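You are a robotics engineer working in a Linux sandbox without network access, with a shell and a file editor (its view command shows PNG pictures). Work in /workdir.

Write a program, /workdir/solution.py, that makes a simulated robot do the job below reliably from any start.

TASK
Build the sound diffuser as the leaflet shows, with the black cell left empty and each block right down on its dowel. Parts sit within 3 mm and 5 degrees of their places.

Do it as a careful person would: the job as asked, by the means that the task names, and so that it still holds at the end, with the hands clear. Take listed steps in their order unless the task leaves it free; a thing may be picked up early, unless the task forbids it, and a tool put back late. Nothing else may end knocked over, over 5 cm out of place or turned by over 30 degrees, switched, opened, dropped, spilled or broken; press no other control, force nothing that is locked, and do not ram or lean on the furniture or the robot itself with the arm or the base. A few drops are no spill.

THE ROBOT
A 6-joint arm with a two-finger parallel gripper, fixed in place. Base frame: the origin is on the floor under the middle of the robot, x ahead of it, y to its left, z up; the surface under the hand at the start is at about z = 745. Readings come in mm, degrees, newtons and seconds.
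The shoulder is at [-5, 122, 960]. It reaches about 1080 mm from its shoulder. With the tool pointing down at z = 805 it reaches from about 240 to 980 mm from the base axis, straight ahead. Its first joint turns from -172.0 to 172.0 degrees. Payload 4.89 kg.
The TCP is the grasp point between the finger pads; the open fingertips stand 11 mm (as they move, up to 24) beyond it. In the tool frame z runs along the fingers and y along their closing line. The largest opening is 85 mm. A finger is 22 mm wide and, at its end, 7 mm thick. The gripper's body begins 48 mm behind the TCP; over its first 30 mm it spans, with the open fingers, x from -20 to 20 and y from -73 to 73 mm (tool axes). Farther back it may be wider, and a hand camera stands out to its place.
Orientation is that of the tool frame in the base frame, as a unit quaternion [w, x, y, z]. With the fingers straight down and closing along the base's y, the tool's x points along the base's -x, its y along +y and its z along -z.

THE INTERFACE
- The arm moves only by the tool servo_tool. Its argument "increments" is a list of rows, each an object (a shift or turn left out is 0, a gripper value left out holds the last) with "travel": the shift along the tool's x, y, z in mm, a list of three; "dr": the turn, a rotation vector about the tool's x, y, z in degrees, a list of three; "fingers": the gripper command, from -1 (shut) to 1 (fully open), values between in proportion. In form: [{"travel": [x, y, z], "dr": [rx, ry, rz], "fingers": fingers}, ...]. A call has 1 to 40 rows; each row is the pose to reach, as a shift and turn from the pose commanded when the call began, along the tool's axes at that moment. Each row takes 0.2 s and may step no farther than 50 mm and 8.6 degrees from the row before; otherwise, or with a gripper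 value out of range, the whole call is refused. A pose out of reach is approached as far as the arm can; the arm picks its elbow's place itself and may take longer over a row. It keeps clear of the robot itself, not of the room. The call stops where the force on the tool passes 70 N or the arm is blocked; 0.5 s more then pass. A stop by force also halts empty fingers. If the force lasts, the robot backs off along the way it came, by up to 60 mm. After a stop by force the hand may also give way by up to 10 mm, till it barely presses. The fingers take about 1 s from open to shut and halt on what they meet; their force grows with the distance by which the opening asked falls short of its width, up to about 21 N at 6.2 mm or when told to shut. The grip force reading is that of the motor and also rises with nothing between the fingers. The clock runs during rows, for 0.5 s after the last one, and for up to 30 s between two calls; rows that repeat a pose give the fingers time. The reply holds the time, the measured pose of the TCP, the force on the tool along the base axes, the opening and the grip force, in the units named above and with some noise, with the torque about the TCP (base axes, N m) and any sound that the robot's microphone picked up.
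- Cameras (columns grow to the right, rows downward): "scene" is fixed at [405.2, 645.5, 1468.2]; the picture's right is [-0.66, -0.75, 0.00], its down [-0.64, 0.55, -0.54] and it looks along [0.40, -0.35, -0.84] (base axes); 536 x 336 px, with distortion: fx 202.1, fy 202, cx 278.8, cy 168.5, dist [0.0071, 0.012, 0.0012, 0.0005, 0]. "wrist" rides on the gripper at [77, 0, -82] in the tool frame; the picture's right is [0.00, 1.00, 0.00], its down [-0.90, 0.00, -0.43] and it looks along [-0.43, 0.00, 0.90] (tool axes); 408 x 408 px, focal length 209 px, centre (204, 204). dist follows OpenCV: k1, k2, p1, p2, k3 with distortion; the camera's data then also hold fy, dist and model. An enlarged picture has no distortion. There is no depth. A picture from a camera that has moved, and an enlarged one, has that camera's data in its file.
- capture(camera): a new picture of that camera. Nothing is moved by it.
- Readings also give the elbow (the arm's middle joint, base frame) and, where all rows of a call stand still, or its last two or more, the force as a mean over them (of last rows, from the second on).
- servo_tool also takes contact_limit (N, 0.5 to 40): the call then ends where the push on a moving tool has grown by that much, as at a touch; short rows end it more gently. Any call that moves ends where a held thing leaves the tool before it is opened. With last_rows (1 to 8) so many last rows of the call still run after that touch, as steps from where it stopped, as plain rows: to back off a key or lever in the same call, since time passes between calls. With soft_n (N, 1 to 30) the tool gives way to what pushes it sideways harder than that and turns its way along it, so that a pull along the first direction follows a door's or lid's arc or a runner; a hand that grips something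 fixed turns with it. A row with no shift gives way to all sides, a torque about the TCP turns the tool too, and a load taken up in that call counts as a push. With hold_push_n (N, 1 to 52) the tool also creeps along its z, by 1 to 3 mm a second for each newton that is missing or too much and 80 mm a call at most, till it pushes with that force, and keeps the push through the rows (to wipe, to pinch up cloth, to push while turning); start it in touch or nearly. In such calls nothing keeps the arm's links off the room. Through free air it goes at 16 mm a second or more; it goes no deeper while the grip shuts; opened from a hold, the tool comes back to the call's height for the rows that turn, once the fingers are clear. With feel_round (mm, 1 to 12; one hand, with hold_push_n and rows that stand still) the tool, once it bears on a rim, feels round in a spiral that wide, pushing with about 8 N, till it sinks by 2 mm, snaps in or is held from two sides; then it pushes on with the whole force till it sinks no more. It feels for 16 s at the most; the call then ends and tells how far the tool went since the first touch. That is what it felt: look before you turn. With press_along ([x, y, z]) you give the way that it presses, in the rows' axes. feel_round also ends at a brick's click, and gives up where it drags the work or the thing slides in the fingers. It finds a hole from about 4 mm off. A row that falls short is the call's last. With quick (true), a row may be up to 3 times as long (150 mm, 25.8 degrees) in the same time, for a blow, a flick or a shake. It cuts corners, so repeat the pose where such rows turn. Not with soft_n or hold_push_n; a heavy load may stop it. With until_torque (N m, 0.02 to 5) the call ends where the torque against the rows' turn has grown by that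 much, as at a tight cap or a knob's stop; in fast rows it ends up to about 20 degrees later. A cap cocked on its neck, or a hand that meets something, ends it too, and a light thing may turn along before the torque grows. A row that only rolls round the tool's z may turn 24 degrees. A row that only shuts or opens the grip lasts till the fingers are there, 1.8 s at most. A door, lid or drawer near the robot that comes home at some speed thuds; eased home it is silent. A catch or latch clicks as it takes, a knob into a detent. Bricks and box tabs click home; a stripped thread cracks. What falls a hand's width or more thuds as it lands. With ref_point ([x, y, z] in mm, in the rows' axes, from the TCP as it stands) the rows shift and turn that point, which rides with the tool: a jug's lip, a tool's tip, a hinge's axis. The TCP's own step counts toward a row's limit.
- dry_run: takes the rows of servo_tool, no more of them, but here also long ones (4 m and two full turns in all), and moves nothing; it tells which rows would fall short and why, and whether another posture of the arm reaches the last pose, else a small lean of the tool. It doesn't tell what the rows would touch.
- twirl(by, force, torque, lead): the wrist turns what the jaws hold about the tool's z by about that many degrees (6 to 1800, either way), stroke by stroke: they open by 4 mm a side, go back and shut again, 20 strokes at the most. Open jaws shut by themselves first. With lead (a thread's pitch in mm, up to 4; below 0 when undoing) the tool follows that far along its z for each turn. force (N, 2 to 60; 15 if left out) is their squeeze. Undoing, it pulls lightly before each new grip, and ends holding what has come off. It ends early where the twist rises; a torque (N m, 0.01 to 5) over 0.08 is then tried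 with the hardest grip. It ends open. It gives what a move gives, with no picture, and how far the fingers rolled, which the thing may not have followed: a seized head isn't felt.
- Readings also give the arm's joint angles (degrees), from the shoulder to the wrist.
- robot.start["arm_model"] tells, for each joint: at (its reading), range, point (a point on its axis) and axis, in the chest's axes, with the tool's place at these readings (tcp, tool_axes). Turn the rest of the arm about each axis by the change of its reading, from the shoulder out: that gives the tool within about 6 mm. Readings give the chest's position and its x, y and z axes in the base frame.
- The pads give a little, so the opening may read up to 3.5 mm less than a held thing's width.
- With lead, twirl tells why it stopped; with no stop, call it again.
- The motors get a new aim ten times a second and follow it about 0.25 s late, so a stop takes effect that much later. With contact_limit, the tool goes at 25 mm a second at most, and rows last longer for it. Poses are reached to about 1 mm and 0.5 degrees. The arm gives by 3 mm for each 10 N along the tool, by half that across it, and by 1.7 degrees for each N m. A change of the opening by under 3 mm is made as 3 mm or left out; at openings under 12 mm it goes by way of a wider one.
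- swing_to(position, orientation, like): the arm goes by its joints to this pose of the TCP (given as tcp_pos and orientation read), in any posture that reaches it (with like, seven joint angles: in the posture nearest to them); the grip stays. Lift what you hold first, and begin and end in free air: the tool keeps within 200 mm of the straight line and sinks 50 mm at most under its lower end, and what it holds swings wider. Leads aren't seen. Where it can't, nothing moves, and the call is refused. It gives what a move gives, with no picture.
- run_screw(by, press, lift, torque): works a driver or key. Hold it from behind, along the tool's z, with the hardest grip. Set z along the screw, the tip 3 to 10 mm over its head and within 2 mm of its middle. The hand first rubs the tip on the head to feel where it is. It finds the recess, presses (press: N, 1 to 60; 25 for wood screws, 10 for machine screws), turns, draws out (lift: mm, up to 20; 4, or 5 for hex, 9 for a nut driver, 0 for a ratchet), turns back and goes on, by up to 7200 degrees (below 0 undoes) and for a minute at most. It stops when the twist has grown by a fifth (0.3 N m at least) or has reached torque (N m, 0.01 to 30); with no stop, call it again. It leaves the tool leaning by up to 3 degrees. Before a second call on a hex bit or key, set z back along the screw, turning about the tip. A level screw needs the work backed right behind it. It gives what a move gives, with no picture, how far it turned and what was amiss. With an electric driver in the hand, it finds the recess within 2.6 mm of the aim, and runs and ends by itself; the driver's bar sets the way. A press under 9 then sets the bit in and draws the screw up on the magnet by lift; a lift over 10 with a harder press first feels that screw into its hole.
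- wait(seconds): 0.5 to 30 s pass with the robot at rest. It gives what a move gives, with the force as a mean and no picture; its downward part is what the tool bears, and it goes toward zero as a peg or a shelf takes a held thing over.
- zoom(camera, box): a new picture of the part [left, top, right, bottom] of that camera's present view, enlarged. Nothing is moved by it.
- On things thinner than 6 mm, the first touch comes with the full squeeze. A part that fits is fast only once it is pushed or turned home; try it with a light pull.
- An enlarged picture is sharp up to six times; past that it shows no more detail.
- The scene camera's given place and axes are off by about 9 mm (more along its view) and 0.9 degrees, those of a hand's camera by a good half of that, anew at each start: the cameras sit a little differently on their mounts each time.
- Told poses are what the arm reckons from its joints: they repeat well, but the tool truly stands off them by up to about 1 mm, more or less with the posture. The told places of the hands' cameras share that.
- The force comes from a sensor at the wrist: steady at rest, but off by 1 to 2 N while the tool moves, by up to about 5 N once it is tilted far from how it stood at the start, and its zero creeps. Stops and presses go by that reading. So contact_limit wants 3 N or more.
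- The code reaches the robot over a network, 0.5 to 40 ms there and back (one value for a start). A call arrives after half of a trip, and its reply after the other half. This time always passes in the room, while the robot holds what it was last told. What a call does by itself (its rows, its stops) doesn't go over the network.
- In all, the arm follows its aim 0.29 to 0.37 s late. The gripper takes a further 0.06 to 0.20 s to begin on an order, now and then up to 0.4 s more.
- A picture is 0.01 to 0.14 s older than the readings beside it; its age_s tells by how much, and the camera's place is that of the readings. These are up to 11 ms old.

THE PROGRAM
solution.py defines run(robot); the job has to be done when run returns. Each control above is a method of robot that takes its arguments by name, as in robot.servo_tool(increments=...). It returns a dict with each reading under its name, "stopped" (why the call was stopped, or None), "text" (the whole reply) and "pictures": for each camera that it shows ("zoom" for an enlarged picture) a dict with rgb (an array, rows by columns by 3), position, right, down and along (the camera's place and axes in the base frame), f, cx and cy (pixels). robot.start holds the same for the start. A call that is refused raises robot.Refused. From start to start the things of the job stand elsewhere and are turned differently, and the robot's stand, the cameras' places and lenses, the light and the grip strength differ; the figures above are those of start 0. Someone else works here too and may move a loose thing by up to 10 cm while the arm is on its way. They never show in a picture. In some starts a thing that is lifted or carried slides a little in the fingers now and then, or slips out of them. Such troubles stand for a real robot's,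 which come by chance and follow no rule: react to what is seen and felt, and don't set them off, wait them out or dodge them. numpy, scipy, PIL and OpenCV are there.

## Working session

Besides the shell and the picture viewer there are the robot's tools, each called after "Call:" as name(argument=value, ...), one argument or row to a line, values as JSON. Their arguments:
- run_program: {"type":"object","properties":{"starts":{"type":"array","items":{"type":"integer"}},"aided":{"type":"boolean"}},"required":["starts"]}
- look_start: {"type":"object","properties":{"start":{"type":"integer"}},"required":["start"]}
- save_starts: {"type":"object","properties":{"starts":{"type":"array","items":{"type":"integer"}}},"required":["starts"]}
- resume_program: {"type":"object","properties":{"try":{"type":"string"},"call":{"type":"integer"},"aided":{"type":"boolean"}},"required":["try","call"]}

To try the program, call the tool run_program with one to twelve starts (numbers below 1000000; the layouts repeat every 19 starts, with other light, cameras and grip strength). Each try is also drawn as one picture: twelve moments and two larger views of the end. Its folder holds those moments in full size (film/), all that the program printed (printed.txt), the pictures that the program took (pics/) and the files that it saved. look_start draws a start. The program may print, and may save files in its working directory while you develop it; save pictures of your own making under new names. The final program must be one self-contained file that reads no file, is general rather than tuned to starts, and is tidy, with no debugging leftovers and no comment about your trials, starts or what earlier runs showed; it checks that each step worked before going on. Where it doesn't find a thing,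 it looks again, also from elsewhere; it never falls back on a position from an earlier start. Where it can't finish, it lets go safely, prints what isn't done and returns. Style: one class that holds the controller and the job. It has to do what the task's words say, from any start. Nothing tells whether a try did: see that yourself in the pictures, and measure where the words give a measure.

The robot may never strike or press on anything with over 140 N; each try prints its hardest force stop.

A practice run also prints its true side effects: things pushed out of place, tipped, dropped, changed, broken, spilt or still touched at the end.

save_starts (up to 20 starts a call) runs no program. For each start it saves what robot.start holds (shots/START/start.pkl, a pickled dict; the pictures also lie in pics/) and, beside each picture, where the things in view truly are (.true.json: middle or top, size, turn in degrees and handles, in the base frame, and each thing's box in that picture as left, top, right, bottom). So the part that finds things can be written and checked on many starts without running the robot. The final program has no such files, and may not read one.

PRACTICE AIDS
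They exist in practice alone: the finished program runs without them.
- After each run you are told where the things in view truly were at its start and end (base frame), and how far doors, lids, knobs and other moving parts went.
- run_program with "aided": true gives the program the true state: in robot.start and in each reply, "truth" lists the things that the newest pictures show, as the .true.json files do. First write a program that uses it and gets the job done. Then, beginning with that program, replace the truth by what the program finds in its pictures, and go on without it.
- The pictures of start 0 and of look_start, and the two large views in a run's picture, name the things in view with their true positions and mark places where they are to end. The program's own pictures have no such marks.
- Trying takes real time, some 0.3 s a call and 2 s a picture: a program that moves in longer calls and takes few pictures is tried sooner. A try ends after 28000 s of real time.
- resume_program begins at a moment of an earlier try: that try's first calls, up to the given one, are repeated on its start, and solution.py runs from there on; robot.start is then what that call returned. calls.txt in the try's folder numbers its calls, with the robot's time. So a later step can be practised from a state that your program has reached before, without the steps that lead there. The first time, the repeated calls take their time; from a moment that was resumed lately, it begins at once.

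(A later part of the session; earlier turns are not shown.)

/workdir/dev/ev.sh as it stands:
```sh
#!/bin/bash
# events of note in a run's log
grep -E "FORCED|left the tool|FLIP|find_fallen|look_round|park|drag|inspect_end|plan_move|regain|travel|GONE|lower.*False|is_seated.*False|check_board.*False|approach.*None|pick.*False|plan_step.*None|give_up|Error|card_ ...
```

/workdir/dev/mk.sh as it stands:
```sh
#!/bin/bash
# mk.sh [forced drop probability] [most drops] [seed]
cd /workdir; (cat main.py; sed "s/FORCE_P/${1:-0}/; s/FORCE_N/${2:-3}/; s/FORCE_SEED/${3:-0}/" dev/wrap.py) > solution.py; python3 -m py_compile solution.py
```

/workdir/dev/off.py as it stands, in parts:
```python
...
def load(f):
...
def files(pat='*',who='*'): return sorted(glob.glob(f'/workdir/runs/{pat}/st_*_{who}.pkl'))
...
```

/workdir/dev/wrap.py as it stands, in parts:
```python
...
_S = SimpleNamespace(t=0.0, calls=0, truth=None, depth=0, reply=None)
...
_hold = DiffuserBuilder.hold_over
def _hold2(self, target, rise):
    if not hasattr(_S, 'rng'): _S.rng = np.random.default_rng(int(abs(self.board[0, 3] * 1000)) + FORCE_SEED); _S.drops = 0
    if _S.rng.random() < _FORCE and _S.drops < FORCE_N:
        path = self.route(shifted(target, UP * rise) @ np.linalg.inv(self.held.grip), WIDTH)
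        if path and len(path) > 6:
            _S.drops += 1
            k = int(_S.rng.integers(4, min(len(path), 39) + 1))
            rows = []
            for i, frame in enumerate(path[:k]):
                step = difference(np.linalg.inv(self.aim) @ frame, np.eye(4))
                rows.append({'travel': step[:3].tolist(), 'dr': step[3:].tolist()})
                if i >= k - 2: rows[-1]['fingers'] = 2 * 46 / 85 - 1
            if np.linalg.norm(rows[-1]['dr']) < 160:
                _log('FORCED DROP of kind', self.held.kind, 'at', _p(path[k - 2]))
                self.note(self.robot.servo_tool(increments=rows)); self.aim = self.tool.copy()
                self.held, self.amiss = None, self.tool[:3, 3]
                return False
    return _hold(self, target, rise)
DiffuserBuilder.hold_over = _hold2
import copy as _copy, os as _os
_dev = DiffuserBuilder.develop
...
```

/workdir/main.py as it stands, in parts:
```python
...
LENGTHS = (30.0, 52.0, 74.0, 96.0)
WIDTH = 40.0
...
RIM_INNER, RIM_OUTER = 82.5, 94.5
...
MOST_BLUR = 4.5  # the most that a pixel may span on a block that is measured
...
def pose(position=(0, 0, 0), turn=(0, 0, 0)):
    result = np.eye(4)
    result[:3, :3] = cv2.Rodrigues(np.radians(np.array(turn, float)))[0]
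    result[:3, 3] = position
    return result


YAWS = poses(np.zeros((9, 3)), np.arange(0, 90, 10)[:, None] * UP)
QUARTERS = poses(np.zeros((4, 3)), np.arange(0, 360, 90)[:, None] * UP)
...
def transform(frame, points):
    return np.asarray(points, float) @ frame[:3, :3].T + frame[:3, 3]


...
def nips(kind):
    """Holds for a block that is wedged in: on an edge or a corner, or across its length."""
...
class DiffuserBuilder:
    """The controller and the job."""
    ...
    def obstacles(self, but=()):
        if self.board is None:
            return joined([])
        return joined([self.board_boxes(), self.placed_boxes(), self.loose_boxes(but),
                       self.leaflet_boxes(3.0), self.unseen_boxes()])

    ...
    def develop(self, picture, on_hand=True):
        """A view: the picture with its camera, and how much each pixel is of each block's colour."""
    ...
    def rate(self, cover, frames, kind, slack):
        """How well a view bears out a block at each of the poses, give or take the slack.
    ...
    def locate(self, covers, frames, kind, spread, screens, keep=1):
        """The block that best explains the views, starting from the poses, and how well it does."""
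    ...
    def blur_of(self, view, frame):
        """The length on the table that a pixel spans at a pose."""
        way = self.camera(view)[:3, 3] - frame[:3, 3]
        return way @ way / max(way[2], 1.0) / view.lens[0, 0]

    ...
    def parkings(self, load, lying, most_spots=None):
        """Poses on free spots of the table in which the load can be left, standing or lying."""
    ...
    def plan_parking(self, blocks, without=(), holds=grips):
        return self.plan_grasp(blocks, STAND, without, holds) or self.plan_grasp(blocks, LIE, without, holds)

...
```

```bash
cd /workdir/dev; sed -E 's/ +/ /g' ../runs/027_start420420/log.txt | grep -v see_blocks | head -24 | cut -c1-250; echo ...; ./ev.sh ../runs/027_start420420 200 | tail -n +4
```

```text
[ 1 0.0] plan_move -> grasp[k0 for lie at (723.1,281.6,783.7 yaw -76.6 tilt 144.6) tool (736.3,284.1,813.0 yaw -166.1 tilt 155.4) lean 120 w 40 nips hold 10 open 60.0 cost 102] cpu 0.6
[ 1 0.0] plan_step ((1,2)) -> grasp[k0 for lie at (723.1,281.6,783.7 yaw -76.6 tilt 144.6) tool (736.3,284.1,813.0 yaw -166.1 tilt 155.4) lean 120 w 40 nips hold 10 open 60.0 cost 102] cpu 0.6
[ 5 244.7] approach -> grasp[k0 for lie at (723.6,280.9,783.8 yaw -76.8 tilt 144.2) tool (736.7,283.3,813.3 yaw -166.2 tilt 155.8) lean 120 w 40 nips hold 10 open 60.0 cost 97] cpu 1.6
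[ 8 252.2] pick -> True cpu 0.0
[ 11 266.9] TRUTH new short diffuser block [558. 267. 792.] yaw -63.0 tilt 89
[ 11 266.9] check_grip () -> True change [-0.32 -0.42 0.12 0.09 -0.6 -0.09] true short d=[ 0.88 0.88 -0.54] dyaw=28.7 tilt=89 [seen 1.00 col 0.99 edg 0.82 spill 0.20] cpu 0.3
[ 12 269.8] stop: stopped in row 10: the force on the tool changed by as much as was asked; the commanded pose now lies on the r [572.8, 273.6, 794.1] F [-0.2, 0.5, -0.8] gap 40.0 
[ 12 269.8] lower ((557.9,266.1,765.7 yaw 144.7 tilt 90.0),10,((0,0))) -> True cpu 0.0
[ 14 272.6] park (lie) -> None cpu 6.5
[ 14 272.6] plan_step ((1,2)) -> grasp[k0 for (1, 2) at (618.1,134.3,760.7 yaw 63.1 tilt 0.0) tool (618.1,134.3,776.2 yaw 63.1 tilt 180.0) lean 0 w 40 grips hold 22 open 60.0 cost -12] cpu 0.0
[ 16 276.0] TRUTH new short diffuser block [559. 266. 765.] yaw -63.0 tilt 90
[ 18 278.8] approach -> grasp[k0 for (1, 2) at (618.3,134.1,760.7 yaw 63.0 tilt 0.0) tool (618.3,134.1,776.2 yaw 63.0 tilt 180.0) lean 0 w 40 grips hold 22 open 60.0 cost -13] cpu 1.3
[ 21 287.0] pick -> True cpu 0.0
[ 23 292.8] TRUTH new short diffuser block [738. 325. 828.] yaw -1.0 tilt 0
[ 23 292.8] check_grip () -> True change [-0.66 0.32 0.25 -0. -0.15 0.03] true short d=[-0.26 0.03 -0.19] dyaw=-0.4 tilt=0 [seen 1.00 col 0.97 edg 0.94 spill 0.00] cpu 0.3
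[ 24 292.8] check_board (1 views,0.50) -> True change [-0.05 -0.38 0. -0.08] share 0.88 cpu 0.0
[ 25 297.8] stop: stopped in row 20: the force on the tool changed by as much as was asked; the commanded pose now lies on the r [737.2, 324.1, 791.0] F [0.3, -0.4, -0.3] gap 40.0 
[ 25 297.8] lower ((737.9,324.1,775.8 yaw -0.7 tilt 0.0),36.00,arr) -> True cpu 0.0
[ 28 300.7] TRUTH new short diffuser block [737. 324. 775.] yaw -1.0 tilt 0
[ 28 300.7] is_seated ((1,2)) -> True true short d=[-0.88 -0.09 -0.77] dyaw=-0.3 tilt=0 [seen 0.79 col 1.00 edg 0.92 spill 0.00] off [ 1.03 0.21 -2.42 -0. 0. -0.62] cpu 0.2
[ 28 300.7] insert ((1,2)) -> None cpu 0.6
[ 28 300.7] plan_step ((3,1)) -> grasp[k0 for (3, 1) at (594.5,418.4,760.7 yaw 61.0 tilt 0.0) tool (594.5,418.4,776.2 yaw -119.0 tilt 180.0) lean 0 w 40 grips hold 22 open 60.0 cost -11] cpu 0.1
[ 32 307.5] approach -> grasp[k0 for (3, 1) at (595.0,418.4,760.7 yaw 61.6 tilt 0.0) tool (595.0,418.4,776.2 yaw -118.4 tilt 180.0) lean 0 w 40 grips hold 22 open 60.0 cost -13] cpu 1.3
[ 35 315.7] pick -> True cpu 0.0
...
[ 16 276.0] TRUTH new short diffuser block [559. 266. 765.] yaw -63.0 tilt 90
[ 42 327.4] plan_move -> grasp[k0 for stand at (558.5,266.7,765.7 yaw 109.8 tilt 90.0) tool (550.4,262.3,783.0 yaw -151.9 tilt 150.0) lean -60 w 40 grips hold 23 open 60.0 cost 90] cpu 2.8
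[ 50 354.9] stop: stopped in row 15: the held thing left the tool; the commanded pose is now the measured one [562.7, 254.1, 889.3] F [0.7, -2.5, 0.1] gap 0.0 ['heard: thud']
[ 50 354.9] travel ((566.1,250.7,797.0 yaw 118.1 tilt 119.8)) -> False 
[ 50 354.9] park (stand) -> None 
[ 53 359.3] TRUTH new short diffuser block [618. 373. 765.] yaw 33.0 tilt 90
[ 59 370.8] find_fallen (4 views,0,[562.7 254.1 765.73]) -> (617.7,374.3,766.1 yaw -119.1 tilt 89.1) FOUND true short d=[ 0.34 -1.31 -1.1 ] dyaw=-27.9 tilt=90 [seen 1.00 col 1.00 edg 0.85 spill 0.00] 
[ 61 378.5] find_hole (1 views,{kind=0,pose=(617.7,374.3,766.1 yaw -119.1 tilt 90.9),doubt=0.50,berth=0.00}) -> True FLIP [ 0.54 -0.84 -0.02] 
[ 61 378.5] inspect_end ({kind=0,pose=(617.7,374.3,766.1 yaw -119.1 tilt 90.9),doubt=0.50,berth=0.00}) -> None 
[ 61 378.5] look_round ([562.7 254.1 889.3],240) -> None missing [] placed 3 cpu 5.5
[ 61 378.5] plan_move -> grasp[k0 for stand at (617.7,374.3,766.1 yaw -119.1 tilt 90.9) tool (622.4,366.0,783.2 yaw -56.2 tilt 149.1) lean -60 w 40 grips hold 23 open 53.0 cost 94] cpu 3.0
[ 74 416.4] park (stand) -> None cpu 1.0
[190 639.0] is_seated ((1,0)) -> False true long d=[-0.04 -0.59 -0.77] dyaw=-0.5 tilt=0 [seen 0.72 col 0.97 edg 0.77 spill 0.00] off [ 0.36 -0.06 2.86 -0. 0. 0.58] 
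[198 653.6] find_fallen (4 views,2,[737.04 242.59 765.73]) -> (736.8,243.6,797.6 yaw 179.0 tilt 1.4) FOUND true long d=[ 0.23 -1.58 -0.62] dyaw=-0.0 tilt=0 [seen 0.92 col 1.00 edg 0.94 spill 0.00] cpu
[198 653.6] look_round ([737.04 242.59 797.77],240) -> None missing [] placed 10 cpu 5.7
[288 827.2] look_round ([758.48 303.91 745.74],280) -> None missing [] placed 15 cpu 3.3
```

```bash
cd /workdir/dev; python3 - <<'E'
s=open('wrap.py').read()
s=s.replace("            k = int(_S.rng.integers(4, min(len(path), 39) + 1))\n","""            k = int(_S.rng.integers(4, min(len(path), 39) + 1))
            if FORCE_SEED >= 100:
                over = [i for i, f in enumerate(path[:37]) if i > 2 and abs(transform(np.linalg.inv(self.board), f[:3, 3])[:2]).max() < 85]
                if not over: _S.drops -= 1; return _hold(self, target, rise)
                k = min(len(path), over[int(_S.rng.integers((len(over) + 1) // 2))] + 1)
""")
s=s.replace("import copy as _copy","""if FORCE_SEED >= 200:
    _pm = DiffuserBuilder.plan_move
    @functools.lru_cache(None)
    def ends(kind): return [l for l in nips(kind) if l.width != WIDTH]
    @functools.lru_cache(None)
    def weak(kind): return [l for l in nips(kind) if l.hold < 8]
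    def _pm2(self, blocks):
        on = [b for b in blocks if abs(transform(np.linalg.inv(self.board), b.pose[:3, 3])[:2]).max() < 110]
        g = on and (_S.drops % 2 and self.plan_parking(on, holds=ends) or self.plan_parking(on, holds=weak))
        return g or _pm(self, blocks)
    DiffuserBuilder.plan_move = _pm2
import copy as _copy""")
open('wrap.py','w').write(s)
E
sed -i 's#s/FORCE_SEED/${3:-0}/#s/FORCE_SEED/${3:-0}/g#' mk.sh; ./mk.sh 0.35 4 200
```

```text
(no output)
```

Call:
run_program(
  starts=[315006,111,114,8],
  aided=true,
)

```text
start 315006: the program ran to its end; ended at 882 s after 421 calls; force stops 0; side effects: none; picture: runs/028_start315006/film.png
truly, at the start (base frame, mm): diffuser board middle [758.0, -118.0, 759.0], turned -166.0 degrees; short diffuser block middle [860.0, -274.0, 760.0], turned 66.0 degrees; short diffuser block middle [845.0, 61.0, 760.0], turned 102.0 degrees; medium diffuser block middle [703.0, -279.0, 771.0], turned 75.0 degrees; short diffuser block middle [717.0, 56.0, 760.0], turned 90.0 degrees; long diffuser block middle [635.0, -271.0, 782.0], turned 91.0 degrees; short diffuser block middle [634.0, 54.0, 760.0], turned 91.0 degrees; long diffuser block middle [848.0, -353.0, 782.0], turned 119.0 degrees; medium diffuser block middle [1005.0, 85.0, 771.0], turned 6.0 degrees; medium diffuser block middle [771.0, -313.0, 771.0], turned 91.0 degrees; longest diffuser block middle [755.0, 120.0, 793.0], turned 72.0 degrees; medium diffuser block middle [700.0, -376.0, 771.0], turned 90.0 degrees; longest diffuser block middle [666.0, 151.0, 793.0], turned -55.0 degrees; long diffuser block middle [891.0, -441.0, 782.0], turned 120.0 degrees; long diffuser block middle [738.0,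 205.0, 782.0], turned -138.0 degrees; longest diffuser block middle [596.0, -375.0, 793.0], turned -78.0 degrees
truly, at the end (base frame, mm): diffuser board middle [758.0, -119.0, 759.0], turned -166.0 degrees; short diffuser block middle [833.0, -164.0, 775.0], turned 103.0 degrees; short diffuser block middle [753.0, -184.0, 775.0], turned 103.0 degrees; medium diffuser block middle [703.0, -153.0, 786.0], turned 104.0 degrees; short diffuser block middle [764.0, -54.0, 775.0], turned 103.0 degrees; long diffuser block middle [792.0, -174.0, 797.0], turned 103.0 degrees; short diffuser block middle [773.0, -94.0, 775.0], turned 104.0 degrees; long diffuser block middle [684.0, -74.0, 797.0], turned 104.0 degrees; medium diffuser block middle [743.0, -144.0, 786.0], turned 103.0 degrees; medium diffuser block middle [723.0, -64.0, 786.0], turned 14.0 degrees; longest diffuser block middle [822.0, -124.0, 808.0], turned 13.0 degrees; medium diffuser block middle [713.0, -193.0, 786.0], turned 103.0 degrees; longest diffuser block middle [733.0, -104.0, 808.0], turned -167.0 degrees; long diffuser block middle [813.0, -84.0, 797.0], turned 103.0 degrees; long diffuser block middle [693.0, -114.0, 797.0], turned -76.0 degrees; longest diffuser block middle [783.0, -134.0, 808.0], turned -167.0 degrees
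The diffuser is built.

start 111: the program ran to its end; ended at 914 s after 438 calls; force stops 0; side effects: none; picture: runs/028_start111/film.png
truly, at the start (base frame, mm): diffuser board middle [603.0, 414.0, 759.0], turned 134.0 degrees; short diffuser block middle [722.0, 582.0, 760.0], turned -85.0 degrees; short diffuser block middle [650.0, 562.0, 760.0], turned 139.0 degrees; medium diffuser block middle [780.0, 359.0, 771.0], turned 121.0 degrees; short diffuser block middle [590.0, 601.0, 760.0], turned 117.0 degrees; long diffuser block middle [676.0, 271.0, 782.0], turned 161.0 degrees; short diffuser block middle [435.0, 450.0, 760.0], turned 134.0 degrees; long diffuser block middle [860.0, 345.0, 782.0], turned 123.0 degrees; medium diffuser block middle [652.0, 694.0, 771.0], turned 100.0 degrees; medium diffuser block middle [730.0, 314.0, 771.0], turned 148.0 degrees; longest diffuser block middle [439.0, 586.0, 793.0], turned 164.0 degrees; medium diffuser block middle [690.0, 181.0, 771.0], turned 141.0 degrees; longest diffuser block middle [368.0, 547.0, 793.0], turned 44.0 degrees; long diffuser block middle [913.0, 219.0, 782.0], turned 53.0 degrees; long diffuser block middle [489.0, 804.0, 782.0], turned 9.0 degrees; longest diffuser block middle [774.0, 166.0, 793.0], turned 130.0 degrees
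truly, at the end (base frame, mm): diffuser board middle [604.0, 414.0, 759.0], turned 134.0 degrees; short diffuser block middle [662.0, 442.0, 775.0], turned -136.0 degrees; short diffuser block middle [633.0, 414.0, 775.0], turned 135.0 degrees; medium diffuser block middle [575.0, 415.0, 786.0], turned -136.0 degrees; short diffuser block middle [545.0, 386.0, 775.0], turned 44.0 degrees; long diffuser block middle [605.0, 501.0, 797.0], turned 134.0 degrees; short diffuser block middle [602.0, 328.0, 775.0], turned 135.0 degrees; long diffuser block middle [661.0, 384.0, 797.0], turned 134.0 degrees; medium diffuser block middle [633.0, 472.0, 786.0], turned 134.0 degrees; medium diffuser block middle [517.0, 416.0, 786.0], turned -136.0 degrees; longest diffuser block middle [604.0, 443.0, 808.0], turned 134.0 degrees; medium diffuser block middle [546.0, 444.0, 786.0], turned -136.0 degrees; longest diffuser block middle [632.0, 356.0, 808.0], turned 44.0 degrees; long diffuser block middle [573.0, 357.0, 797.0], turned 44.0 degrees; long diffuser block middle [575.0, 473.0, 797.0], turned 44.0 degrees; longest diffuser block middle [603.0, 385.0, 808.0], turned 44.0 degrees
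The diffuser is built.

start 114: the program ran to its end; ended at 504 s after 266 calls; force stops 0; side effects: none; picture: runs/028_start114/film.png
truly, at the start (base frame, mm): diffuser board middle [808.0, 323.0, 759.0], turned -98.0 degrees; short diffuser block middle [628.0, 333.0, 760.0], turned -103.0 degrees; short diffuser block middle [683.0, 143.0, 760.0], turned -95.0 degrees; medium diffuser block middle [732.0, 471.0, 771.0], turned -85.0 degrees; short diffuser block middle [779.0, 154.0, 760.0], turned -96.0 degrees; long diffuser block middle [885.0, 474.0, 782.0], turned -86.0 degrees; short diffuser block middle [869.0, 163.0, 760.0], turned -155.0 degrees; long diffuser block middle [612.0, 527.0, 782.0], turned -71.0 degrees; medium diffuser block middle [658.0, 77.0, 771.0], turned 25.0 degrees; medium diffuser block middle [728.0, 576.0, 771.0], turned -88.0 degrees; longest diffuser block middle [759.0, 40.0, 793.0], turned -125.0 degrees; medium diffuser block middle [857.0, 549.0, 771.0], turned -71.0 degrees; longest diffuser block middle [912.0, 76.0, 793.0], turned -104.0 degrees; long diffuser block middle [584.0, 619.0, 782.0], turned -32.0 degrees; long diffuser block middle [781.0, -42.0, 782.0], turned -84.0 degrees; longest diffuser block middle [753.0, 676.0, 793.0], turned -131.0 degrees
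truly, at the end (base frame, mm): diffuser board middle [809.0, 323.0, 759.0], turned -98.0 degrees; short diffuser block middle [605.0, 308.0, 765.0], turned -56.0 degrees; medium diffuser block middle [732.0, 471.0, 771.0], turned -85.0 degrees; long diffuser block middle [885.0, 474.0, 782.0], turned -86.0 degrees; short diffuser block middle [446.0, 418.0, 765.0], turned -123.0 degrees; long diffuser block middle [612.0, 527.0, 782.0], turned -71.0 degrees; medium diffuser block middle [658.0, 77.0, 771.0], turned 25.0 degrees; medium diffuser block middle [728.0, 576.0, 771.0], turned -88.0 degrees; longest diffuser block middle [759.0, 40.0, 793.0], turned -125.0 degrees; medium diffuser block middle [857.0, 549.0, 771.0], turned -71.0 degrees; longest diffuser block middle [912.0, 76.0, 793.0], turned -104.0 degrees; long diffuser block middle [584.0, 619.0, 782.0], turned -32.0 degrees; long diffuser block middle [781.0, -42.0, 782.0], turned -84.0 degrees; longest diffuser block middle [753.0, 676.0, 793.0], turned -131.0 degrees
Not done: blocks still to be set: 2 short, 4 medium, 4 long, 3 longest.

start 8: the program ran to its end; ended at 1132 s after 522 calls; force stops 0; side effects: none; picture: runs/028_start8/film.png
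truly, at the start (base frame, mm): diffuser board middle [594.0, 254.0, 759.0], turned -4.0 degrees; short diffuser block middle [539.0, 432.0, 760.0], turned 101.0 degrees; short diffuser block middle [649.0, 83.0, 760.0], turned -110.0 degrees; medium diffuser block middle [819.0, 373.0, 771.0], turned -122.0 degrees; short diffuser block middle [840.0, 199.0, 760.0], turned -85.0 degrees; long diffuser block middle [739.0, 347.0, 782.0], turned -89.0 degrees; short diffuser block middle [768.0, 168.0, 760.0], turned 86.0 degrees; long diffuser block middle [619.0, 497.0, 782.0], turned -66.0 degrees; medium diffuser block middle [565.0, 65.0, 771.0], turned -107.0 degrees; medium diffuser block middle [709.0, 522.0, 771.0], turned -93.0 degrees; longest diffuser block middle [721.0, 16.0, 793.0], turned -102.0 degrees; medium diffuser block middle [789.0, 513.0, 771.0], turned -111.0 degrees; longest diffuser block middle [854.0, -4.0, 793.0], turned -86.0 degrees; long diffuser block middle [652.0, 614.0, 782.0], turned -114.0 degrees; long diffuser block middle [653.0, -53.0, 782.0], turned 118.0 degrees; longest diffuser block middle [815.0, 592.0, 793.0], turned 178.0 degrees
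truly, at the end (base frame, mm): diffuser board middle [594.0, 254.0, 759.0], turned -4.0 degrees; short diffuser block middle [537.0, 320.0, 775.0], turned -94.0 degrees; short diffuser block middle [619.0, 314.0, 775.0], turned -94.0 degrees; medium diffuser block middle [660.0, 311.0, 786.0], turned 176.0 degrees; short diffuser block middle [570.0, 194.0, 775.0], turned -4.0 degrees; long diffuser block middle [652.0, 189.0, 797.0], turned -4.0 degrees; short diffuser block middle [572.0, 235.0, 775.0], turned 86.0 degrees; long diffuser block middle [531.0, 238.0, 797.0], turned -94.0 degrees; medium diffuser block middle [610.0, 192.0, 786.0], turned 177.0 degrees; medium diffuser block middle [616.0, 273.0, 786.0], turned -4.0 degrees; longest diffuser block middle [576.0, 276.0, 808.0], turned 176.0 degrees; medium diffuser block middle [657.0, 270.0, 786.0], turned 176.0 degrees; longest diffuser block middle [535.0, 279.0, 808.0], turned 176.0 degrees; long diffuser block middle [654.0, 229.0, 797.0], turned 176.0 degrees; long diffuser block middle [578.0, 317.0, 797.0], turned 86.0 degrees; longest diffuser block middle [613.0, 232.0, 808.0], turned -94.0 degrees
The diffuser is built.
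```

```bash
cd /workdir/dev; ./ev.sh ../runs/028_start114 230
```

```text
[ 27 48.4] measure_card -> None card_left -337.5 
[ 27 48.4] survey () -> None leaflet (932.6,256.1,745.2 yaw -92.6 tilt 0.0) VmHWM:188 VmRSS:125 RssAnon:69 spots 39 missing []
[ 31 54.9] see_blocks (view) -> None n=14 (was 15) fresh 2 GONE k0(779.3,155.1,760.2 yaw -5.9 tilt 0.0) 
[ 31 54.9] approach -> None cpu 1.3
[ 40 72.7] look_round ([778.9 153.8 760.22],240) -> None missing [] placed 0 cpu 2.9
[ 47 88.5] FORCED DROP of kind 0 at (868.0,265.5,891.8 yaw -20.7 tilt 179.9)
[ 51 94.7] TRUTH new short diffuser block [919. 314. 765.] yaw 83.0 tilt 90
[ 57 106.4] look_round ([868.1 277.3 891.6],240) -> None missing [] placed 0 cpu 2.6
[ 78 149.1] FORCED DROP of kind 0 at (773.8,345.4,891.2 yaw 171.6 tilt 180.0)
[ 82 156.2] TRUTH new short diffuser block [801. 289. 787.] yaw 166.0 tilt 90
[ 88 167.7] find_fallen (4 views,0,[782.6 346.1 765.22]) -> (800.3,289.9,790.2 yaw 165.9 tilt 89.9) FOUND true short d=[ 0.71 -0.86 -3.16] dyaw=0.1 tilt=90 [seen 1.00 col 1.00 edg 0.69 spill 0.00] cpu 2.7
[ 91 182.0] inspect_end ({kind=0,pose=(800.3,289.9,790.2 yaw 165.9 tilt 89.9),doubt=0.50,berth=0.00}) -> None 
[ 91 182.0] look_round ([782.6 346.1 891.2],240) -> None missing [] placed 1 cpu 5.6
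[101 211.6] TRUTH new short diffuser block [605. 312. 790.] yaw -61.0 tilt 90
[104 217.9] park (lie) -> None cpu 6.5
[106 221.9] TRUTH new short diffuser block [606. 309. 765.] yaw -61.0 tilt 90
[128 265.0] TRUTH new short diffuser block [745. 352. 833.] yaw 82.0 tilt 90
[131 268.9] TRUTH new short diffuser block [750. 352. 795.] yaw 82.0 tilt 80
[162 302.9] lower ((750.8,351.7,775.3 yaw -7.8 tilt 0.0),36.00,arr) -> False cpu 3.5
[162 302.9] FORCED DROP of kind 0 at (755.3,352.2,884.2 yaw 172.5 tilt 177.5)
[163 305.2] park ((2,3)) -> None 
[172 321.6] look_round ([755.2 352.2 892.6],240) -> None missing [] placed 2 cpu 3.5
[179 338.6] FORCED DROP of kind 0 at (734.1,353.0,891.8 yaw -12.9 tilt 179.9)
[183 344.7] TRUTH new short diffuser block [453. 412. 765.] yaw -119.0 tilt 90
[189 356.2] find_fallen (4 views,0,[742.6 351.8 765.22]) -> None last [seen 1.00 col 1.00 edg 0.51 spill 0.00] cpu 7.1
[189 356.2] look_round ([742.6 351.8 891.5],240) -> None missing [0] placed 2 cpu 9.7
[197 379.8] find_fallen (4 views,0,[742.6 351.8 765.22]) -> None last [seen 1.00 col 1.00 edg 0.57 spill 0.00] cpu 7.0
[197 379.8] look_round ([742.6 351.8 891.5],320) -> None missing [0] placed 2 cpu 9.4
[205 403.0] find_fallen (4 views,0,[808.91 322.91 765.22]) -> None last [seen 0.98 col 0.94 edg 0.60 spill 0.00] cpu 6.8
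[205 403.0] look_round ([808.91 322.91 745.37],320) -> None missing [0] placed 2 cpu 9.3
[213 426.6] look_round ([599.12 332.27 745.37],320) -> None missing [] placed 2 cpu 3.1
[222 447.4] TRUTH new short diffuser block [757. 349. 832.] yaw -98.0 tilt 90
[225 451.2] TRUTH new short diffuser block [754. 350. 794.] yaw -98.0 tilt 79
[257 486.8] lower ((750.5,351.4,775.4 yaw 172.3 tilt 0.0),36.00,arr) -> False cpu 3.1
[259 493.9] TRUTH new short diffuser block [451. 416. 787.] yaw -123.0 tilt 79
[261 496.2] TRUTH new short diffuser block [451. 415. 767.] yaw -123.0 tilt 79
[262 497.8] lower ((448.6,415.8,760.2 yaw 147.0 tilt 0.0),10,((0,0))) -> False 
[262 497.8] park ((2,3)) -> None cpu 1.7
[266 504.3] give_up () -> None 
```

```bash
cd /workdir/dev; for r in 315006 111 8; do echo == $r; ./ev.sh ../runs/028_start$r 215 | grep -E "FORCED|left the|plan_move|park|None last|False|drag" | sed -E 's/tool \([^)]*\)//'; done
```

```text
== 315006
[ 50 100.2] FORCED DROP of kind 0 at (798.4,-60.1,891.3 yaw 147.7 tilt 180.0)
[ 72 148.7] park (stand) -> None 
[141 272.4] FORCED DROP of kind 1 at (716.7,-199.9,903.7 yaw -161.3 tilt 179.8)
[190 372.1] FORCED DROP of kind 1 at (785.0,-102.9,918.2 yaw -168.0 tilt 160.1)
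[199 391.4] plan_move -> grasp[k1 for lie at (874.4,-18.1,770.8 yaw 50.1 tilt 180.0)  lean 130 w 40 grips hold 30 open 60.0 cost 80] 
[211 425.2] park (lie) -> None cpu 2.4
[211 425.2] plan_move -> grasp[k1 for stand at (867.8,113.6,764.8 yaw -165.4 tilt 90.0)  lean 40 w 40 grips hold 28 open 60.0 cost 81] 
[223 453.2] park (stand) -> None 
[230 467.6] FORCED DROP of kind 1 at (770.6,-97.3,915.5 yaw 27.8 tilt 179.9)
[241 493.4] plan_move -> grasp[k1 for lie at (955.4,-175.8,763.9 yaw 0.8 tilt 88.8)  lean 100 w 40 grips hold 30 open 60.0 cost 6] 
[253 522.5] park (lie) -> None 
[267 553.3] plan_move -> grasp[k1 for lie at (613.8,-196.6,770.8 yaw 15.0 tilt 180.0)  lean 140 w 40 grips hold 15 open 60.0 cost 123] cpu 1.0
[283 595.0] park (lie) -> None cpu 3.3
[283 595.0] plan_move -> grasp[k1 for stand at (735.9,-369.9,764.8 yaw 17.9 tilt 90.0)  lean 40 w 40 grips hold 28 open 60.0 cost 81] 
[295 623.7] park (stand) -> None 
== 111
[100 170.8] FORCED DROP of kind 0 at (669.5,451.2,894.2 yaw -138.9 tilt 150.0)
[122 222.5] park (stand) -> None 
[129 235.0] FORCED DROP of kind 0 at (667.0,448.6,891.6 yaw -130.9 tilt 179.9)
[146 272.4] FORCED DROP of kind 0 at (669.1,443.0,892.9 yaw 45.9 tilt 170.2)
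[156 291.2] plan_move -> grasp[k0 for lie at (763.0,508.5,760.4 yaw 24.3 tilt 180.0)  lean 130 w 40 grips hold 22 open 60.0 cost 98] 
[165 324.2] stop: stopped in row 17: the held thing left the tool; the commanded pose is now the measured one [731.3, 520.4, 889.8] F [-0.1, -0.1, -0.4] gap 0.0 ['heard: thud']
[165 324.2] travel ((561.8,638.1,809.1 yaw -17.4 tilt 140.1)) -> False 
[165 324.2] park (lie) -> None cpu 4.7
[176 347.9] plan_move -> grasp[k0 for stand at (743.5,519.2,765.3 yaw -146.0 tilt 90.2)  lean -60 w 40 grips hold 23 open 60.0 cost 96] cpu 3.2
[184 373.1] stop: stopped in row 9: the held thing left the tool; the commanded pose is now the measured one [738.5, 526.4, 890.7] F [-0.8, 0.7, -1.2] gap 16.7 
[184 373.1] pick -> False 
[193 389.1] plan_move -> grasp[k0 for lie at (797.9,621.6,760.4 yaw 40.9 tilt 180.0)  lean -140 w 40 grips hold 22 open 60.0 cost 91] 
[205 425.1] park (lie) -> None cpu 3.5
[205 425.1] plan_move -> grasp[k0 for stand at (382.5,700.6,765.4 yaw -4.7 tilt 90.0)  lean -60 w 40 grips hold 23 open 60.0 cost 89] cpu 2.4
[217 464.8] park (stand) -> None cpu 6.2
[276 579.9] FORCED DROP of kind 1 at (602.6,406.9,916.6 yaw 144.2 tilt 179.9)
[285 597.6] travel ((612.9,338.1,885.4 yaw -103.4 tilt 145.0),60.00) -> False 
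[302 639.6] park (stand) -> None 
== 8
[ 84 163.3] FORCED DROP of kind 0 at (595.0,349.9,891.7 yaw -117.0 tilt 180.0)
[101 200.5] stop: stopped in row 9: the held thing left the tool; the commanded pose is now the measured one [648.4, 83.0, 891.2] F [0.1, 0.2, -0.1] gap 23.3 ['heard: thud']
[101 200.5] pick -> False 
[124 244.3] plan_move -> grasp[k0 for lie at (558.3,463.4,765.2 yaw 138.8 tilt 89.6)  lean 90 w 40 grips hold 28 open 60.0 cost -14] 
[132 265.5] stop: stopped in row 4: the held thing left the tool; the commanded pose is now the measured one [546.8, 463.2, 895.5] F [0.2, 0.0, -0.6] gap 7.8 ['heard: thud']
[132 265.5] travel ((449.8,466.0,806.2 yaw 50.1 tilt 179.7)) -> False 
[132 265.5] park (lie) -> None cpu 5.5
[142 290.0] plan_move -> grasp[k0 for stand at (539.6,445.8,764.7 yaw -42.8 tilt 91.2)  lean -60 w 40 grips hold 16 open 47.0 cost 146] cpu 1.6
[148 306.1] plan_move -> grasp[k0 for lie at (539.3,446.3,765.1 yaw -42.8 tilt 90.0)  lean -90 w 40 grips hold 28 open 60.0 cost -16] cpu 1.3
[160 344.7] park (lie) -> None cpu 9.5
[160 344.7] plan_move -> grasp[k0 for stand at (449.8,466.0,765.1 yaw 50.1 tilt 90.0)  lean -60 w 40 grips hold 23 open 60.0 cost 89] cpu 2.6
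[172 377.5] park (stand) -> None 
[241 506.4] FORCED DROP of kind 1 at (666.6,313.9,916.1 yaw 88.3 tilt 179.8)
[262 550.5] park (stand) -> None 
[297 619.4] FORCED DROP of kind 2 at (653.9,275.2,926.0 yaw -85.8 tilt 179.9)
[320 667.2] park (stand) -> None 
[369 764.8] stop: stopped in row 8: the held thing left the tool; the commanded pose is now the measured one [720.3, 16.0, 933.7] F [-0.4, -0.1, -0.5] gap 7.8 
[369 764.8] pick -> False 
[384 796.5] FORCED DROP of kind 3 at (626.4,220.1,947.7 yaw 179.6 tilt 179.9)
[410 863.0] plan_move -> grasp[k3 for stand at (548.4,116.4,765.0 yaw -68.1 tilt 90.1)  lean -60 w 40 grips hold 26 open 53.0 cost 92] 
[419 881.5] stop: stopped in row 8: the held thing left the tool; the commanded pose is now the measured one [549.7, 87.0, 907.3] F [-0.7, 0.2, -0.3] gap 0.0 ['heard: thud']
[419 881.5] travel ((556.4,59.8,826.6 yaw -173.1 tilt 120.2)) -> False 
[419 881.5] park (stand) -> None 
[430 911.7] plan_move -> grasp[k3 for stand at (789.8,-11.3,764.6 yaw 106.7 tilt 89.7)  lean -60 w 40 grips hold 26 open 60.0 cost 105] cpu 1.1
[440 941.8] stop: stopped in row 13: the held thing left the tool; the commanded pose is now the measured one [789.3, 22.1, 905.9] F [0.2, -0.4, -0.3] gap 13.3 ['heard: thud']
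[440 941.8] travel ((783.7,62.2,826.6 yaw 96.3 tilt 120.1)) -> False 
[440 941.8] park (stand) -> None 
[448 955.8] plan_move -> grasp[k3 for lie at (821.3,41.4,764.6 yaw 112.2 tilt 89.5)  lean 90 w 40 grips hold 28 open 60.0 cost -12] cpu 1.5
[461 991.6] park (lie) -> None 
[461 991.6] plan_move -> grasp[k3 for stand at (781.8,79.7,765.1 yaw 122.9 tilt 90.0)  lean 50 w 40 grips hold 30 open 60.0 cost 91] 
[473 1018.8] park (stand) -> None 
[487 1048.2] plan_move -> grasp[k3 for lie at (505.2,95.7,764.8 yaw -124.5 tilt 90.3)  lean -90 w 40 grips hold 28 open 60.0 cost -12] cpu 1.4
[499 1077.0] park (lie) -> None cpu 2.0
```

```bash
cd /workdir/dev; sed -E 's/ +/ /g' ../runs/028_start114/log.txt | awk -F'[][ ]+' '($2>=57&&$2<=57)||($2>=119&&$2<=134)||($2>=213&&$2<=223)||($2>=257)' | cut -c1-230 | grep -v "stop:"
cat > lie.py <<'E'
"""lie.py: for short/medium blocks in logged views, score standing against lying hypotheses"""
from off import *
from multiprocessing import Pool
def one(f):
    b,pic,truth,d=load(f)
    if b.leaflet is None: return []
    v=None; out=[]
    for t in truth:
        if t.kind>1 or t.tilt not in (0,90,89,91,180): continue
        z=t.pose[2,3]-b.table; lying=abs(t.tilt-90)<2
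        if abs(z-(20 if lying else LENGTHS[t.kind]/2))>2: continue
        if not lying and np.random.default_rng(int(t.pose[0,3]*7+len(f))).random()>.06: continue
        v=v or b.develop(pic)
        near=[k for k in b.loose if np.linalg.norm((k.pose-t.pose)[:2,3])<20]
        cover=b.cover(v,near); obst=b.obstacles(near)
        st=pose(np.r_[t.pose[:2,3],b.table+LENGTHS[t.kind]/2])
        if b.blur_of(v,st)>MOST_BLUR or b.rate(cover,st[None],t.kind,2.).seen[0]<.6: continue
        A=b.locate([cover],st@YAWS,t.kind,(4,4,0,0,0,7),obst,4)
        ly=pose(np.r_[A.pose[:2,3],b.table+20])@np.concatenate([YAWS,QUARTERS[1]@YAWS])@pose(turn=(0,90,0))
        B=b.locate([cover],ly,t.kind,(0,4,4,7,0,0),obst,4)
        out.append((lying,t.kind,f.split('_')[-1][:-4],b.blur_of(v,st),A.good,A.score,B.score,A.edges,B.edges,B.good))
    return out
if __name__=='__main__':
    fs=[f for p in ('028*','027*','02[0-2]*') for w in ('approach','look_round') for f in files(p,w)]
    R=sum(Pool(2).map(one,fs,8),[]); pickle.dump(R,open('lie.pkl','wb'))
    for lying in (0,1):
        for k in (0,1):
            for lo,hi in ((0,1),(1,2),(2,4.5)):
                S=np.array([r[4:] for r in R if r[0]==lying and r[1]==k and lo<r[3]<=hi],float)
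                if len(S): print('lying' if lying else 'stand','k',k,'blur',lo,hi,'n',len(S),'standing accepted %.2f'%S[:,0].mean(),'lying accepted %.2f'%S[:,5].mean(),'B-A pct',np.percentile(S[:,2]-S[:,1],[0,2,10,50,90,98,100]))
E
time OMP_NUM_THREADS=1 timeout 550 python3 lie.py
```

```text
 k1 (733.0,471.3,771.2 yaw 4.7 tilt 0.0) doubt 3.8 true medium d=[-1.04 -0.32 -0.22] dyaw=0.3 tilt=0
 k2 (612.8,527.7,782.2 yaw 18.4 tilt 0.0) doubt 2.9 true long d=[-0.79 -0.67 -0.22] dyaw=0.6 tilt=0
 k0 (629.0,335.4,760.2 yaw 76.5 tilt 0.0) doubt 2.6 true short d=[-0.98 -2.41 -0.22] dyaw=0.5 tilt=0
 k1 (728.5,576.4,771.2 yaw 1.4 tilt 0.0) doubt 3.3 true medium d=[-0.48 -0.35 -0.22] dyaw=0.6 tilt=0
 k2 (585.1,619.5,782.2 yaw 57.0 tilt 0.0) doubt 3.5 true long d=[-1.07 -0.52 -0.22] dyaw=1.0 tilt=0
 k1 (858.4,548.5,771.2 yaw 18.2 tilt 0.0) doubt 7.3 true medium d=[-1.4 0.48 -0.22] dyaw=0.8 tilt=0
 k2 (885.9,473.8,782.2 yaw 3.1 tilt 0.0) doubt 6.0 true long d=[-0.93 0.24 -0.22] dyaw=0.9 tilt=0
 k3 (754.9,676.6,793.2 yaw 50.8 tilt 0.0) doubt 7.3 true longest d=[-1.9 -0.59 -0.22] dyaw=-1.8 tilt=0
 k0 (778.9,153.8,760.2 yaw -7.1 tilt 0.0) doubt 7.0 true short d=[ 0.1 0.2 -0.22] dyaw=1.1 tilt=0
 k0 (682.8,142.7,760.2 yaw 85.0 tilt 0.0) doubt 4.5 true short d=[ 0.18 0.34 -0.22] dyaw=0.0 tilt=0
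 k1 (658.0,77.8,771.2 yaw 26.8 tilt 0.0) doubt 2.5 true medium d=[ 0.04 -0.78 -0.22] dyaw=-1.8 tilt=0
 k3 (759.8,40.8,793.2 yaw 54.0 tilt 0.0) doubt 2.1 true longest d=[-0.83 -0.81 -0.22] dyaw=1.0 tilt=0
 k0 (870.2,163.7,760.2 yaw 24.0 tilt 0.0) doubt 4.7 true short d=[-1.18 -0.69 -0.22] dyaw=1.0 tilt=0
 k3 (912.8,76.1,793.2 yaw 76.9 tilt 0.0) doubt 3.8 true longest d=[-0.79 -0.1 -0.22] dyaw=-0.9 tilt=0
 k2 (781.7,-41.8,782.2 yaw 5.7 tilt 0.0) doubt 6.5 true long d=[-0.66 -0.16 -0.22] dyaw=0.3 tilt=0 cpu 1.7
[ 57 106.4] check_board (4 views,3.00) -> True change [-0.46 0.24 0.01 0.01] share 0.96 cpu 0.1
[ 57 106.4] see_blocks (view) -> None n=15 (was 14) fresh 1 cpu 0.5
[ 57 106.4] see_blocks (view) -> None n=15 (was 15) fresh 0 cpu 0.6
[ 57 106.4] see_blocks (view) -> None n=15 (was 15) fresh 1 cpu 0.5
[ 57 106.4] see_blocks (view) -> None n=15 (was 15) fresh 1 cpu 0.5
[ 57 106.4] look_round ([868.1 277.3 891.6],240) -> None missing [] placed 0 cpu 2.6
[ 57 106.4] plan_step ((1,0)) -> grasp[k0 for (1, 0) at (683.3,143.6,760.2 yaw 84.5 tilt 0.0) tool (683.3,143.6,775.7 yaw 84.5 tilt 180.0) lean 0 w 40 grips hold 22 open 60.0 cost -13] cpu 0.1
[120 249.4] see_blocks (view) -> None n=13 (was 13) fresh 0 cpu 0.5
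[123 253.9] see_blocks (view) -> None n=13 (was 13) fresh 1 cpu 0.5
[123 253.9] approach -> grasp[k0 for (2, 3) at (925.3,315.1,760.2 yaw -4.7 tilt 0.0) tool (923.1,315.2,781.9 yaw 175.3 tilt 170.0) lean 10 w 40 grips hold 16 open 47.0 cost 54] cpu 1.3
[126 261.3] pick -> True cpu 0.0
[128 265.0] TRUTH new short diffuser block [745. 352. 833.] yaw 82.0 tilt 90
[128 265.0] check_grip () -> True change [ 3.52 -0.3 -5.52 -0.05 -9.88 0.05] true short d=[-1.31 0.06 0.25] dyaw=-0.5 tilt=90 [seen 1.00 col 1.00 edg 0.71 spill 0.00] cpu 0.3
[129 265.0] check_board (1 views,0.50) -> True change [ 0.29 -0.17 0.01 0.01] share 0.84 cpu 0.0
[131 268.9] TRUTH new short diffuser block [750. 352. 795.] yaw 82.0 tilt 80
[131 268.9] check_grip (2.00) -> True change [ 1.21 0.06 -0.1 -0.03 -5.39 -0.02] true short d=[0. 0.66 0.12] dyaw=-0.5 tilt=80 [seen 1.00 col 1.00 edg 0.73 spill 0.00] cpu 0.3
[134 273.0] check_grip (2.00) -> False change [0. 0. 0. 0. 0. 0.] true short d=[-0.81 0.37 -0.41] dyaw=-0.2 tilt=75 [seen 1.00 col 1.00 edg 0.74 spill 0.00] cpu 0.3
[213 426.6] check_board (4 views,3.00) -> True change [ 0.19 -0.93 0.01 0.03] share 0.87 cpu 0.1
[213 426.6] see_blocks (view) -> None n=13 (was 12) fresh 1 NEW k0(449.8,415.2,760.2 yaw 62.1 tilt 0.0) cpu 0.4
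[213 426.6] see_blocks (view) -> None n=13 (was 13) fresh 1 cpu 0.5
[213 426.6] see_blocks (view) -> None n=13 (was 13) fresh 1 cpu 0.5
[213 426.6] see_blocks (view) -> None n=13 (was 13) fresh 2 cpu 0.5
[213 426.6] look_round ([599.12 332.27 745.37],320) -> None missing [] placed 2 cpu 3.1
[213 426.6] plan_step ((2,3)) -> grasp[k0 for (2, 3) at (449.8,415.2,760.2 yaw 62.1 tilt 0.0) tool (449.8,415.2,775.7 yaw -27.9 tilt 180.0) lean 0 w 40 grips hold 22 open 60.0 cost -13] cpu 0.0
[215 432.5] see_blocks (view) -> None n=13 (was 13) fresh 0 cpu 0.5
[217 435.3] see_blocks (view) -> None n=13 (was 13) fresh 1 cpu 0.4
[217 435.3] approach -> grasp[k0 for (2, 3) at (448.6,415.8,760.2 yaw 57.0 tilt 0.0) tool (448.6,415.8,775.7 yaw -33.0 tilt 180.0) lean 0 w 40 grips hold 22 open 60.0 cost -13] cpu 1.1
[220 442.6] pick -> True cpu 0.0
[222 447.4] TRUTH new short diffuser block [757. 349. 832.] yaw -98.0 tilt 90
[222 447.4] check_grip () -> True change [ 2.72 0.02 -4.97 -0.1 10.46 0.12] true short d=[ 3.13 -0.92 0.31] dyaw=0.1 tilt=90 [seen 1.00 col 1.00 edg 0.89 spill 0.13] cpu 0.3
[223 447.4] check_board (1 views,0.50) -> True change [-0.68 0.48 0.02 -0.02] share 0.96 cpu 0.0
[257 486.8] lower ((750.5,351.4,775.4 yaw 172.3 tilt 0.0),36.00,arr) -> False cpu 3.1
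[257 486.8] insert ((2,3)) -> None cpu 3.5
[259 493.9] TRUTH new short diffuser block [451. 416. 787.] yaw -123.0 tilt 79
[259 493.9] check_grip () -> True change [-0.17 0.25 -0.31 -0.02 -0.11 0.05] true short d=[ 2.38 -0.83 -1.2 ] dyaw=0.2 tilt=79 [seen 1.00 col 1.00 edg 0.85 spill 0.04] cpu 0.2
[261 496.2] TRUTH new short diffuser block [451. 415. 767.] yaw -123.0 tilt 79
[261 496.2] check_grip (2.00) -> False change [0. 0. 0. 0. 0. 0.] true short d=[ 2.28 -1.33 -1.8 ] dyaw=0.2 tilt=79 [seen 1.00 col 1.00 edg 0.87 spill 0.01] cpu 0.2
[262 497.8] lower ((448.6,415.8,760.2 yaw 147.0 tilt 0.0),10,((0,0))) -> False cpu 0.2
[262 497.8] park ((2,3)) -> None cpu 1.7
[266 504.3] give_up () -> None cpu 0.0
[266 504.3] memory VmHWM:188 VmRSS:165 RssAnon:109
stand k 0 blur 0 1 n 3 standing accepted 1.00 lying accepted 0.00 B-A pct [-0.9  -0.9  -0.88 -0.79 -0.63 -0.6  -0.6 ]
stand k 0 blur 1 2 n 9 standing accepted 1.00 lying accepted 0.11 B-A pct [-1.21 -1.2  -1.17 -0.72 -0.39 -0.27 -0.24]
stand k 1 blur 1 2 n 12 standing accepted 1.00 lying accepted 0.33 B-A pct [-1.08 -1.06 -1.01 -0.76 -0.55 -0.54 -0.54]
stand k 1 blur 2 4.5 n 4 standing accepted 1.00 lying accepted 0.00 B-A pct [-1.12 -1.11 -1.06 -0.89 -0.78 -0.75 -0.75]
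lying k 0 blur 0 1 n 8 standing accepted 0.25 lying accepted 1.00 B-A pct [0.56 0.56 0.59 0.89 1.17 1.28 1.31]
lying k 0 blur 1 2 n 62 standing accepted 0.23 lying accepted 1.00 B-A pct [0.18 0.32 0.39 0.82 1.07 1.24 1.55]
lying k 0 blur 2 4.5 n 2 standing accepted 0.00 lying accepted 0.50 B-A pct [-0.04 -0.02  0.07  0.48  0.9   0.98  1.  ]
lying k 1 blur 0 1 n 2 standing accepted 0.00 lying accepted 1.00 B-A pct [0.9  0.91 0.92 0.98 1.05 1.06 1.06]
lying k 1 blur 1 2 n 6 standing accepted 0.17 lying accepted 1.00 B-A pct [0.39 0.41 0.52 0.76 0.81 0.83 0.84]
lying k 1 blur 2 4.5 n 1 standing accepted 0.00 lying accepted 1.00 B-A pct [0.68 0.68 0.68 0.68 0.68 0.68 0.68]
real	0m17.600s
user	0m31.170s
sys	0m0.904s
```

```bash
cd /workdir/dev; for r in 315006 111 114 8; do sed -E 's/ +/ /g' ../runs/028_start$r/log.txt | grep -v see_blocks | grep -A8 -E "approach.*(ends|weak)" | grep -E "approach|pick|check_grip|lower|park" | sed -E 's/tool \([^)]*\)//; s/cpu.*//' | cut -c1-190; done
cat > pk.py <<'E'
from off import *
f=sorted(glob.glob('/workdir/runs/028_start114/st_25[0-7]*'))[-1]; print(f)
b,pic,truth,d=load(f); load_=b.held; print(len(b.spots),load_.grip)
c=Counter()
for spot in b.spots:
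    near=min(np.linalg.norm(spot[:2]-k.pose[:2,3]) for k in b.loose); edge=abs(transform(np.linalg.inv(b.board),spot)[:2]).max()-RIM_OUTER
    card=transform(np.linalg.inv(b.leaflet),spot)[1]; reach=np.linalg.norm((spot-b.arm.base)[:2])
    c[(near>80,edge>55,card<-90,420<reach<900)]+=1
print({tuple(map(int,k)):v for k,v in c.items()},len(list(b.parkings(load_,False))))
E
OMP_NUM_THREADS=1 python3 pk.py
```

```text
[ 64 131.2] approach -> grasp[k0 for stand at (799.0,-59.9,774.1 yaw 141.3 tilt 2.7)  lean 0 w 40 weak hold 7 open 60.0 cost 55] 
[ 67 138.4] pick -> True 
[ 69 142.6] check_grip () -> True change [ 0.51 0.58 0.41 -0.06 2.26 0.07] true short d=[ 0.04 -0.76 1.23] dyaw=0.5 tilt=2 [seen 1.00 col 1.00 edg 0.99 spill 0.11] 
[ 70 145.8] lower ((943.6,-32.8,759.8 yaw 87.9 tilt 0.0),10,((0,0))) -> True 
[ 72 148.7] park (stand) -> None 
[114 203.8] approach -> grasp[k0 for stand at (674.3,459.1,785.5 yaw -133.5 tilt 19.9)  lean -10 w 40 weak hold 8 open 60.0 cost 67] 
[117 211.2] pick -> True 
[119 216.4] check_grip () -> True change [ 0.01 0.07 0.58 -0.01 0.75 0.04] true short d=[-0.1 0.16 -0.17] dyaw=0.3 tilt=1 [seen 1.00 col 1.00 edg 0.98 spill 0.23] 
[120 219.5] lower ((747.5,552.9,760.4 yaw 128.8 tilt 0.0),10,((0,0))) -> True 
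[122 222.5] park (stand) -> None 
[293 615.8] approach -> grasp[k1 for stand at (619.8,365.0,801.4 yaw -133.8 tilt 57.8)  lean -40 w 40 weak hold 6 open 60.0 cost 124] 
[296 623.7] pick -> True 
[299 633.6] check_grip () -> True change [1.21 0.31 1.95 0.05 3.33 0.02] true medium d=[-1.68 -1.44 0.72] dyaw=0.2 tilt=1 [seen 1.00 col 1.00 edg 0.93 spill 0.09] 
[300 636.7] lower ((803.2,495.1,771.4 yaw -146.3 tilt 0.0),10,((0,0))) -> True 
[302 639.6] park (stand) -> None 
[ 96 191.5] approach -> grasp[k0 for lie at (800.4,289.8,789.9 yaw 165.3 tilt 89.5)  lean 110 w 30 weak hold 8 open 50.0 cost 78] 
[ 99 199.0] pick -> True 
[101 211.6] check_grip () -> True change [-2.08 -0.13 3.25 0.22 6. 0.43] true short d=[ 0.83 -1.31 -0.22] dyaw=0.1 tilt=90 [seen 1.00 col 0.95 edg 0.96 spill 0.06] 
[102 214.7] lower ((605.2,310.5,765.3 yaw 119.7 tilt 90.0),10,((0,0))) -> True 
[104 217.9] park (lie) -> None 
[254 533.4] approach -> grasp[k1 for stand at (683.7,319.5,797.3 yaw 176.8 tilt 7.3)  lean 0 w 40 weak hold 7 open 60.0 cost 62] 
[257 540.4] pick -> True 
[259 544.5] check_grip () -> True change [-0.9 0.03 0.35 -0.08 0.33 0.09] true medium d=[ 0.78 -1.07 0.52] dyaw=-0.0 tilt=1 [seen 1.00 col 1.00 edg 0.95 spill 0.06] 
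[260 547.6] lower ((791.1,200.1,771.1 yaw 105.3 tilt 0.0),10,((0,0))) -> True 
[262 550.5] park (stand) -> None 
[312 650.1] approach -> grasp[k2 for stand at (649.3,303.1,849.0 yaw 9.3 tilt 0.3)  lean 0 w 40 weak hold 7 open 60.0 cost 51] 
[315 657.1] pick -> True 
[317 661.1] check_grip () -> True change [-0.12 0.45 0.23 0.02 0.07 0.12] true long d=[-0.14 -0.62 0.29] dyaw=-0.7 tilt=0 [seen 1.00 col 0.96 edg 0.98 spill 0.09] 
[318 664.2] lower ((796.7,279.2,782.1 yaw -69.2 tilt 0.0),10,((0,0))) -> True 
[320 667.2] park (stand) -> None 
/workdir/runs/028_start114/st_255_check_grip.pkl
70 [[-0.98 -0.   -0.18  1.25]
 [-0.    1.   -0.    0.26]
 [ 0.18 -0.   -0.98 11.2 ]
 [ 0.    0.    0.    1.  ]]
{(1, 1, 1, 1): 53, (1, 1, 1, 0): 2, (1, 1, 0, 0): 3, (0, 1, 1, 1): 9, (1, 1, 0, 1): 3} 0
```

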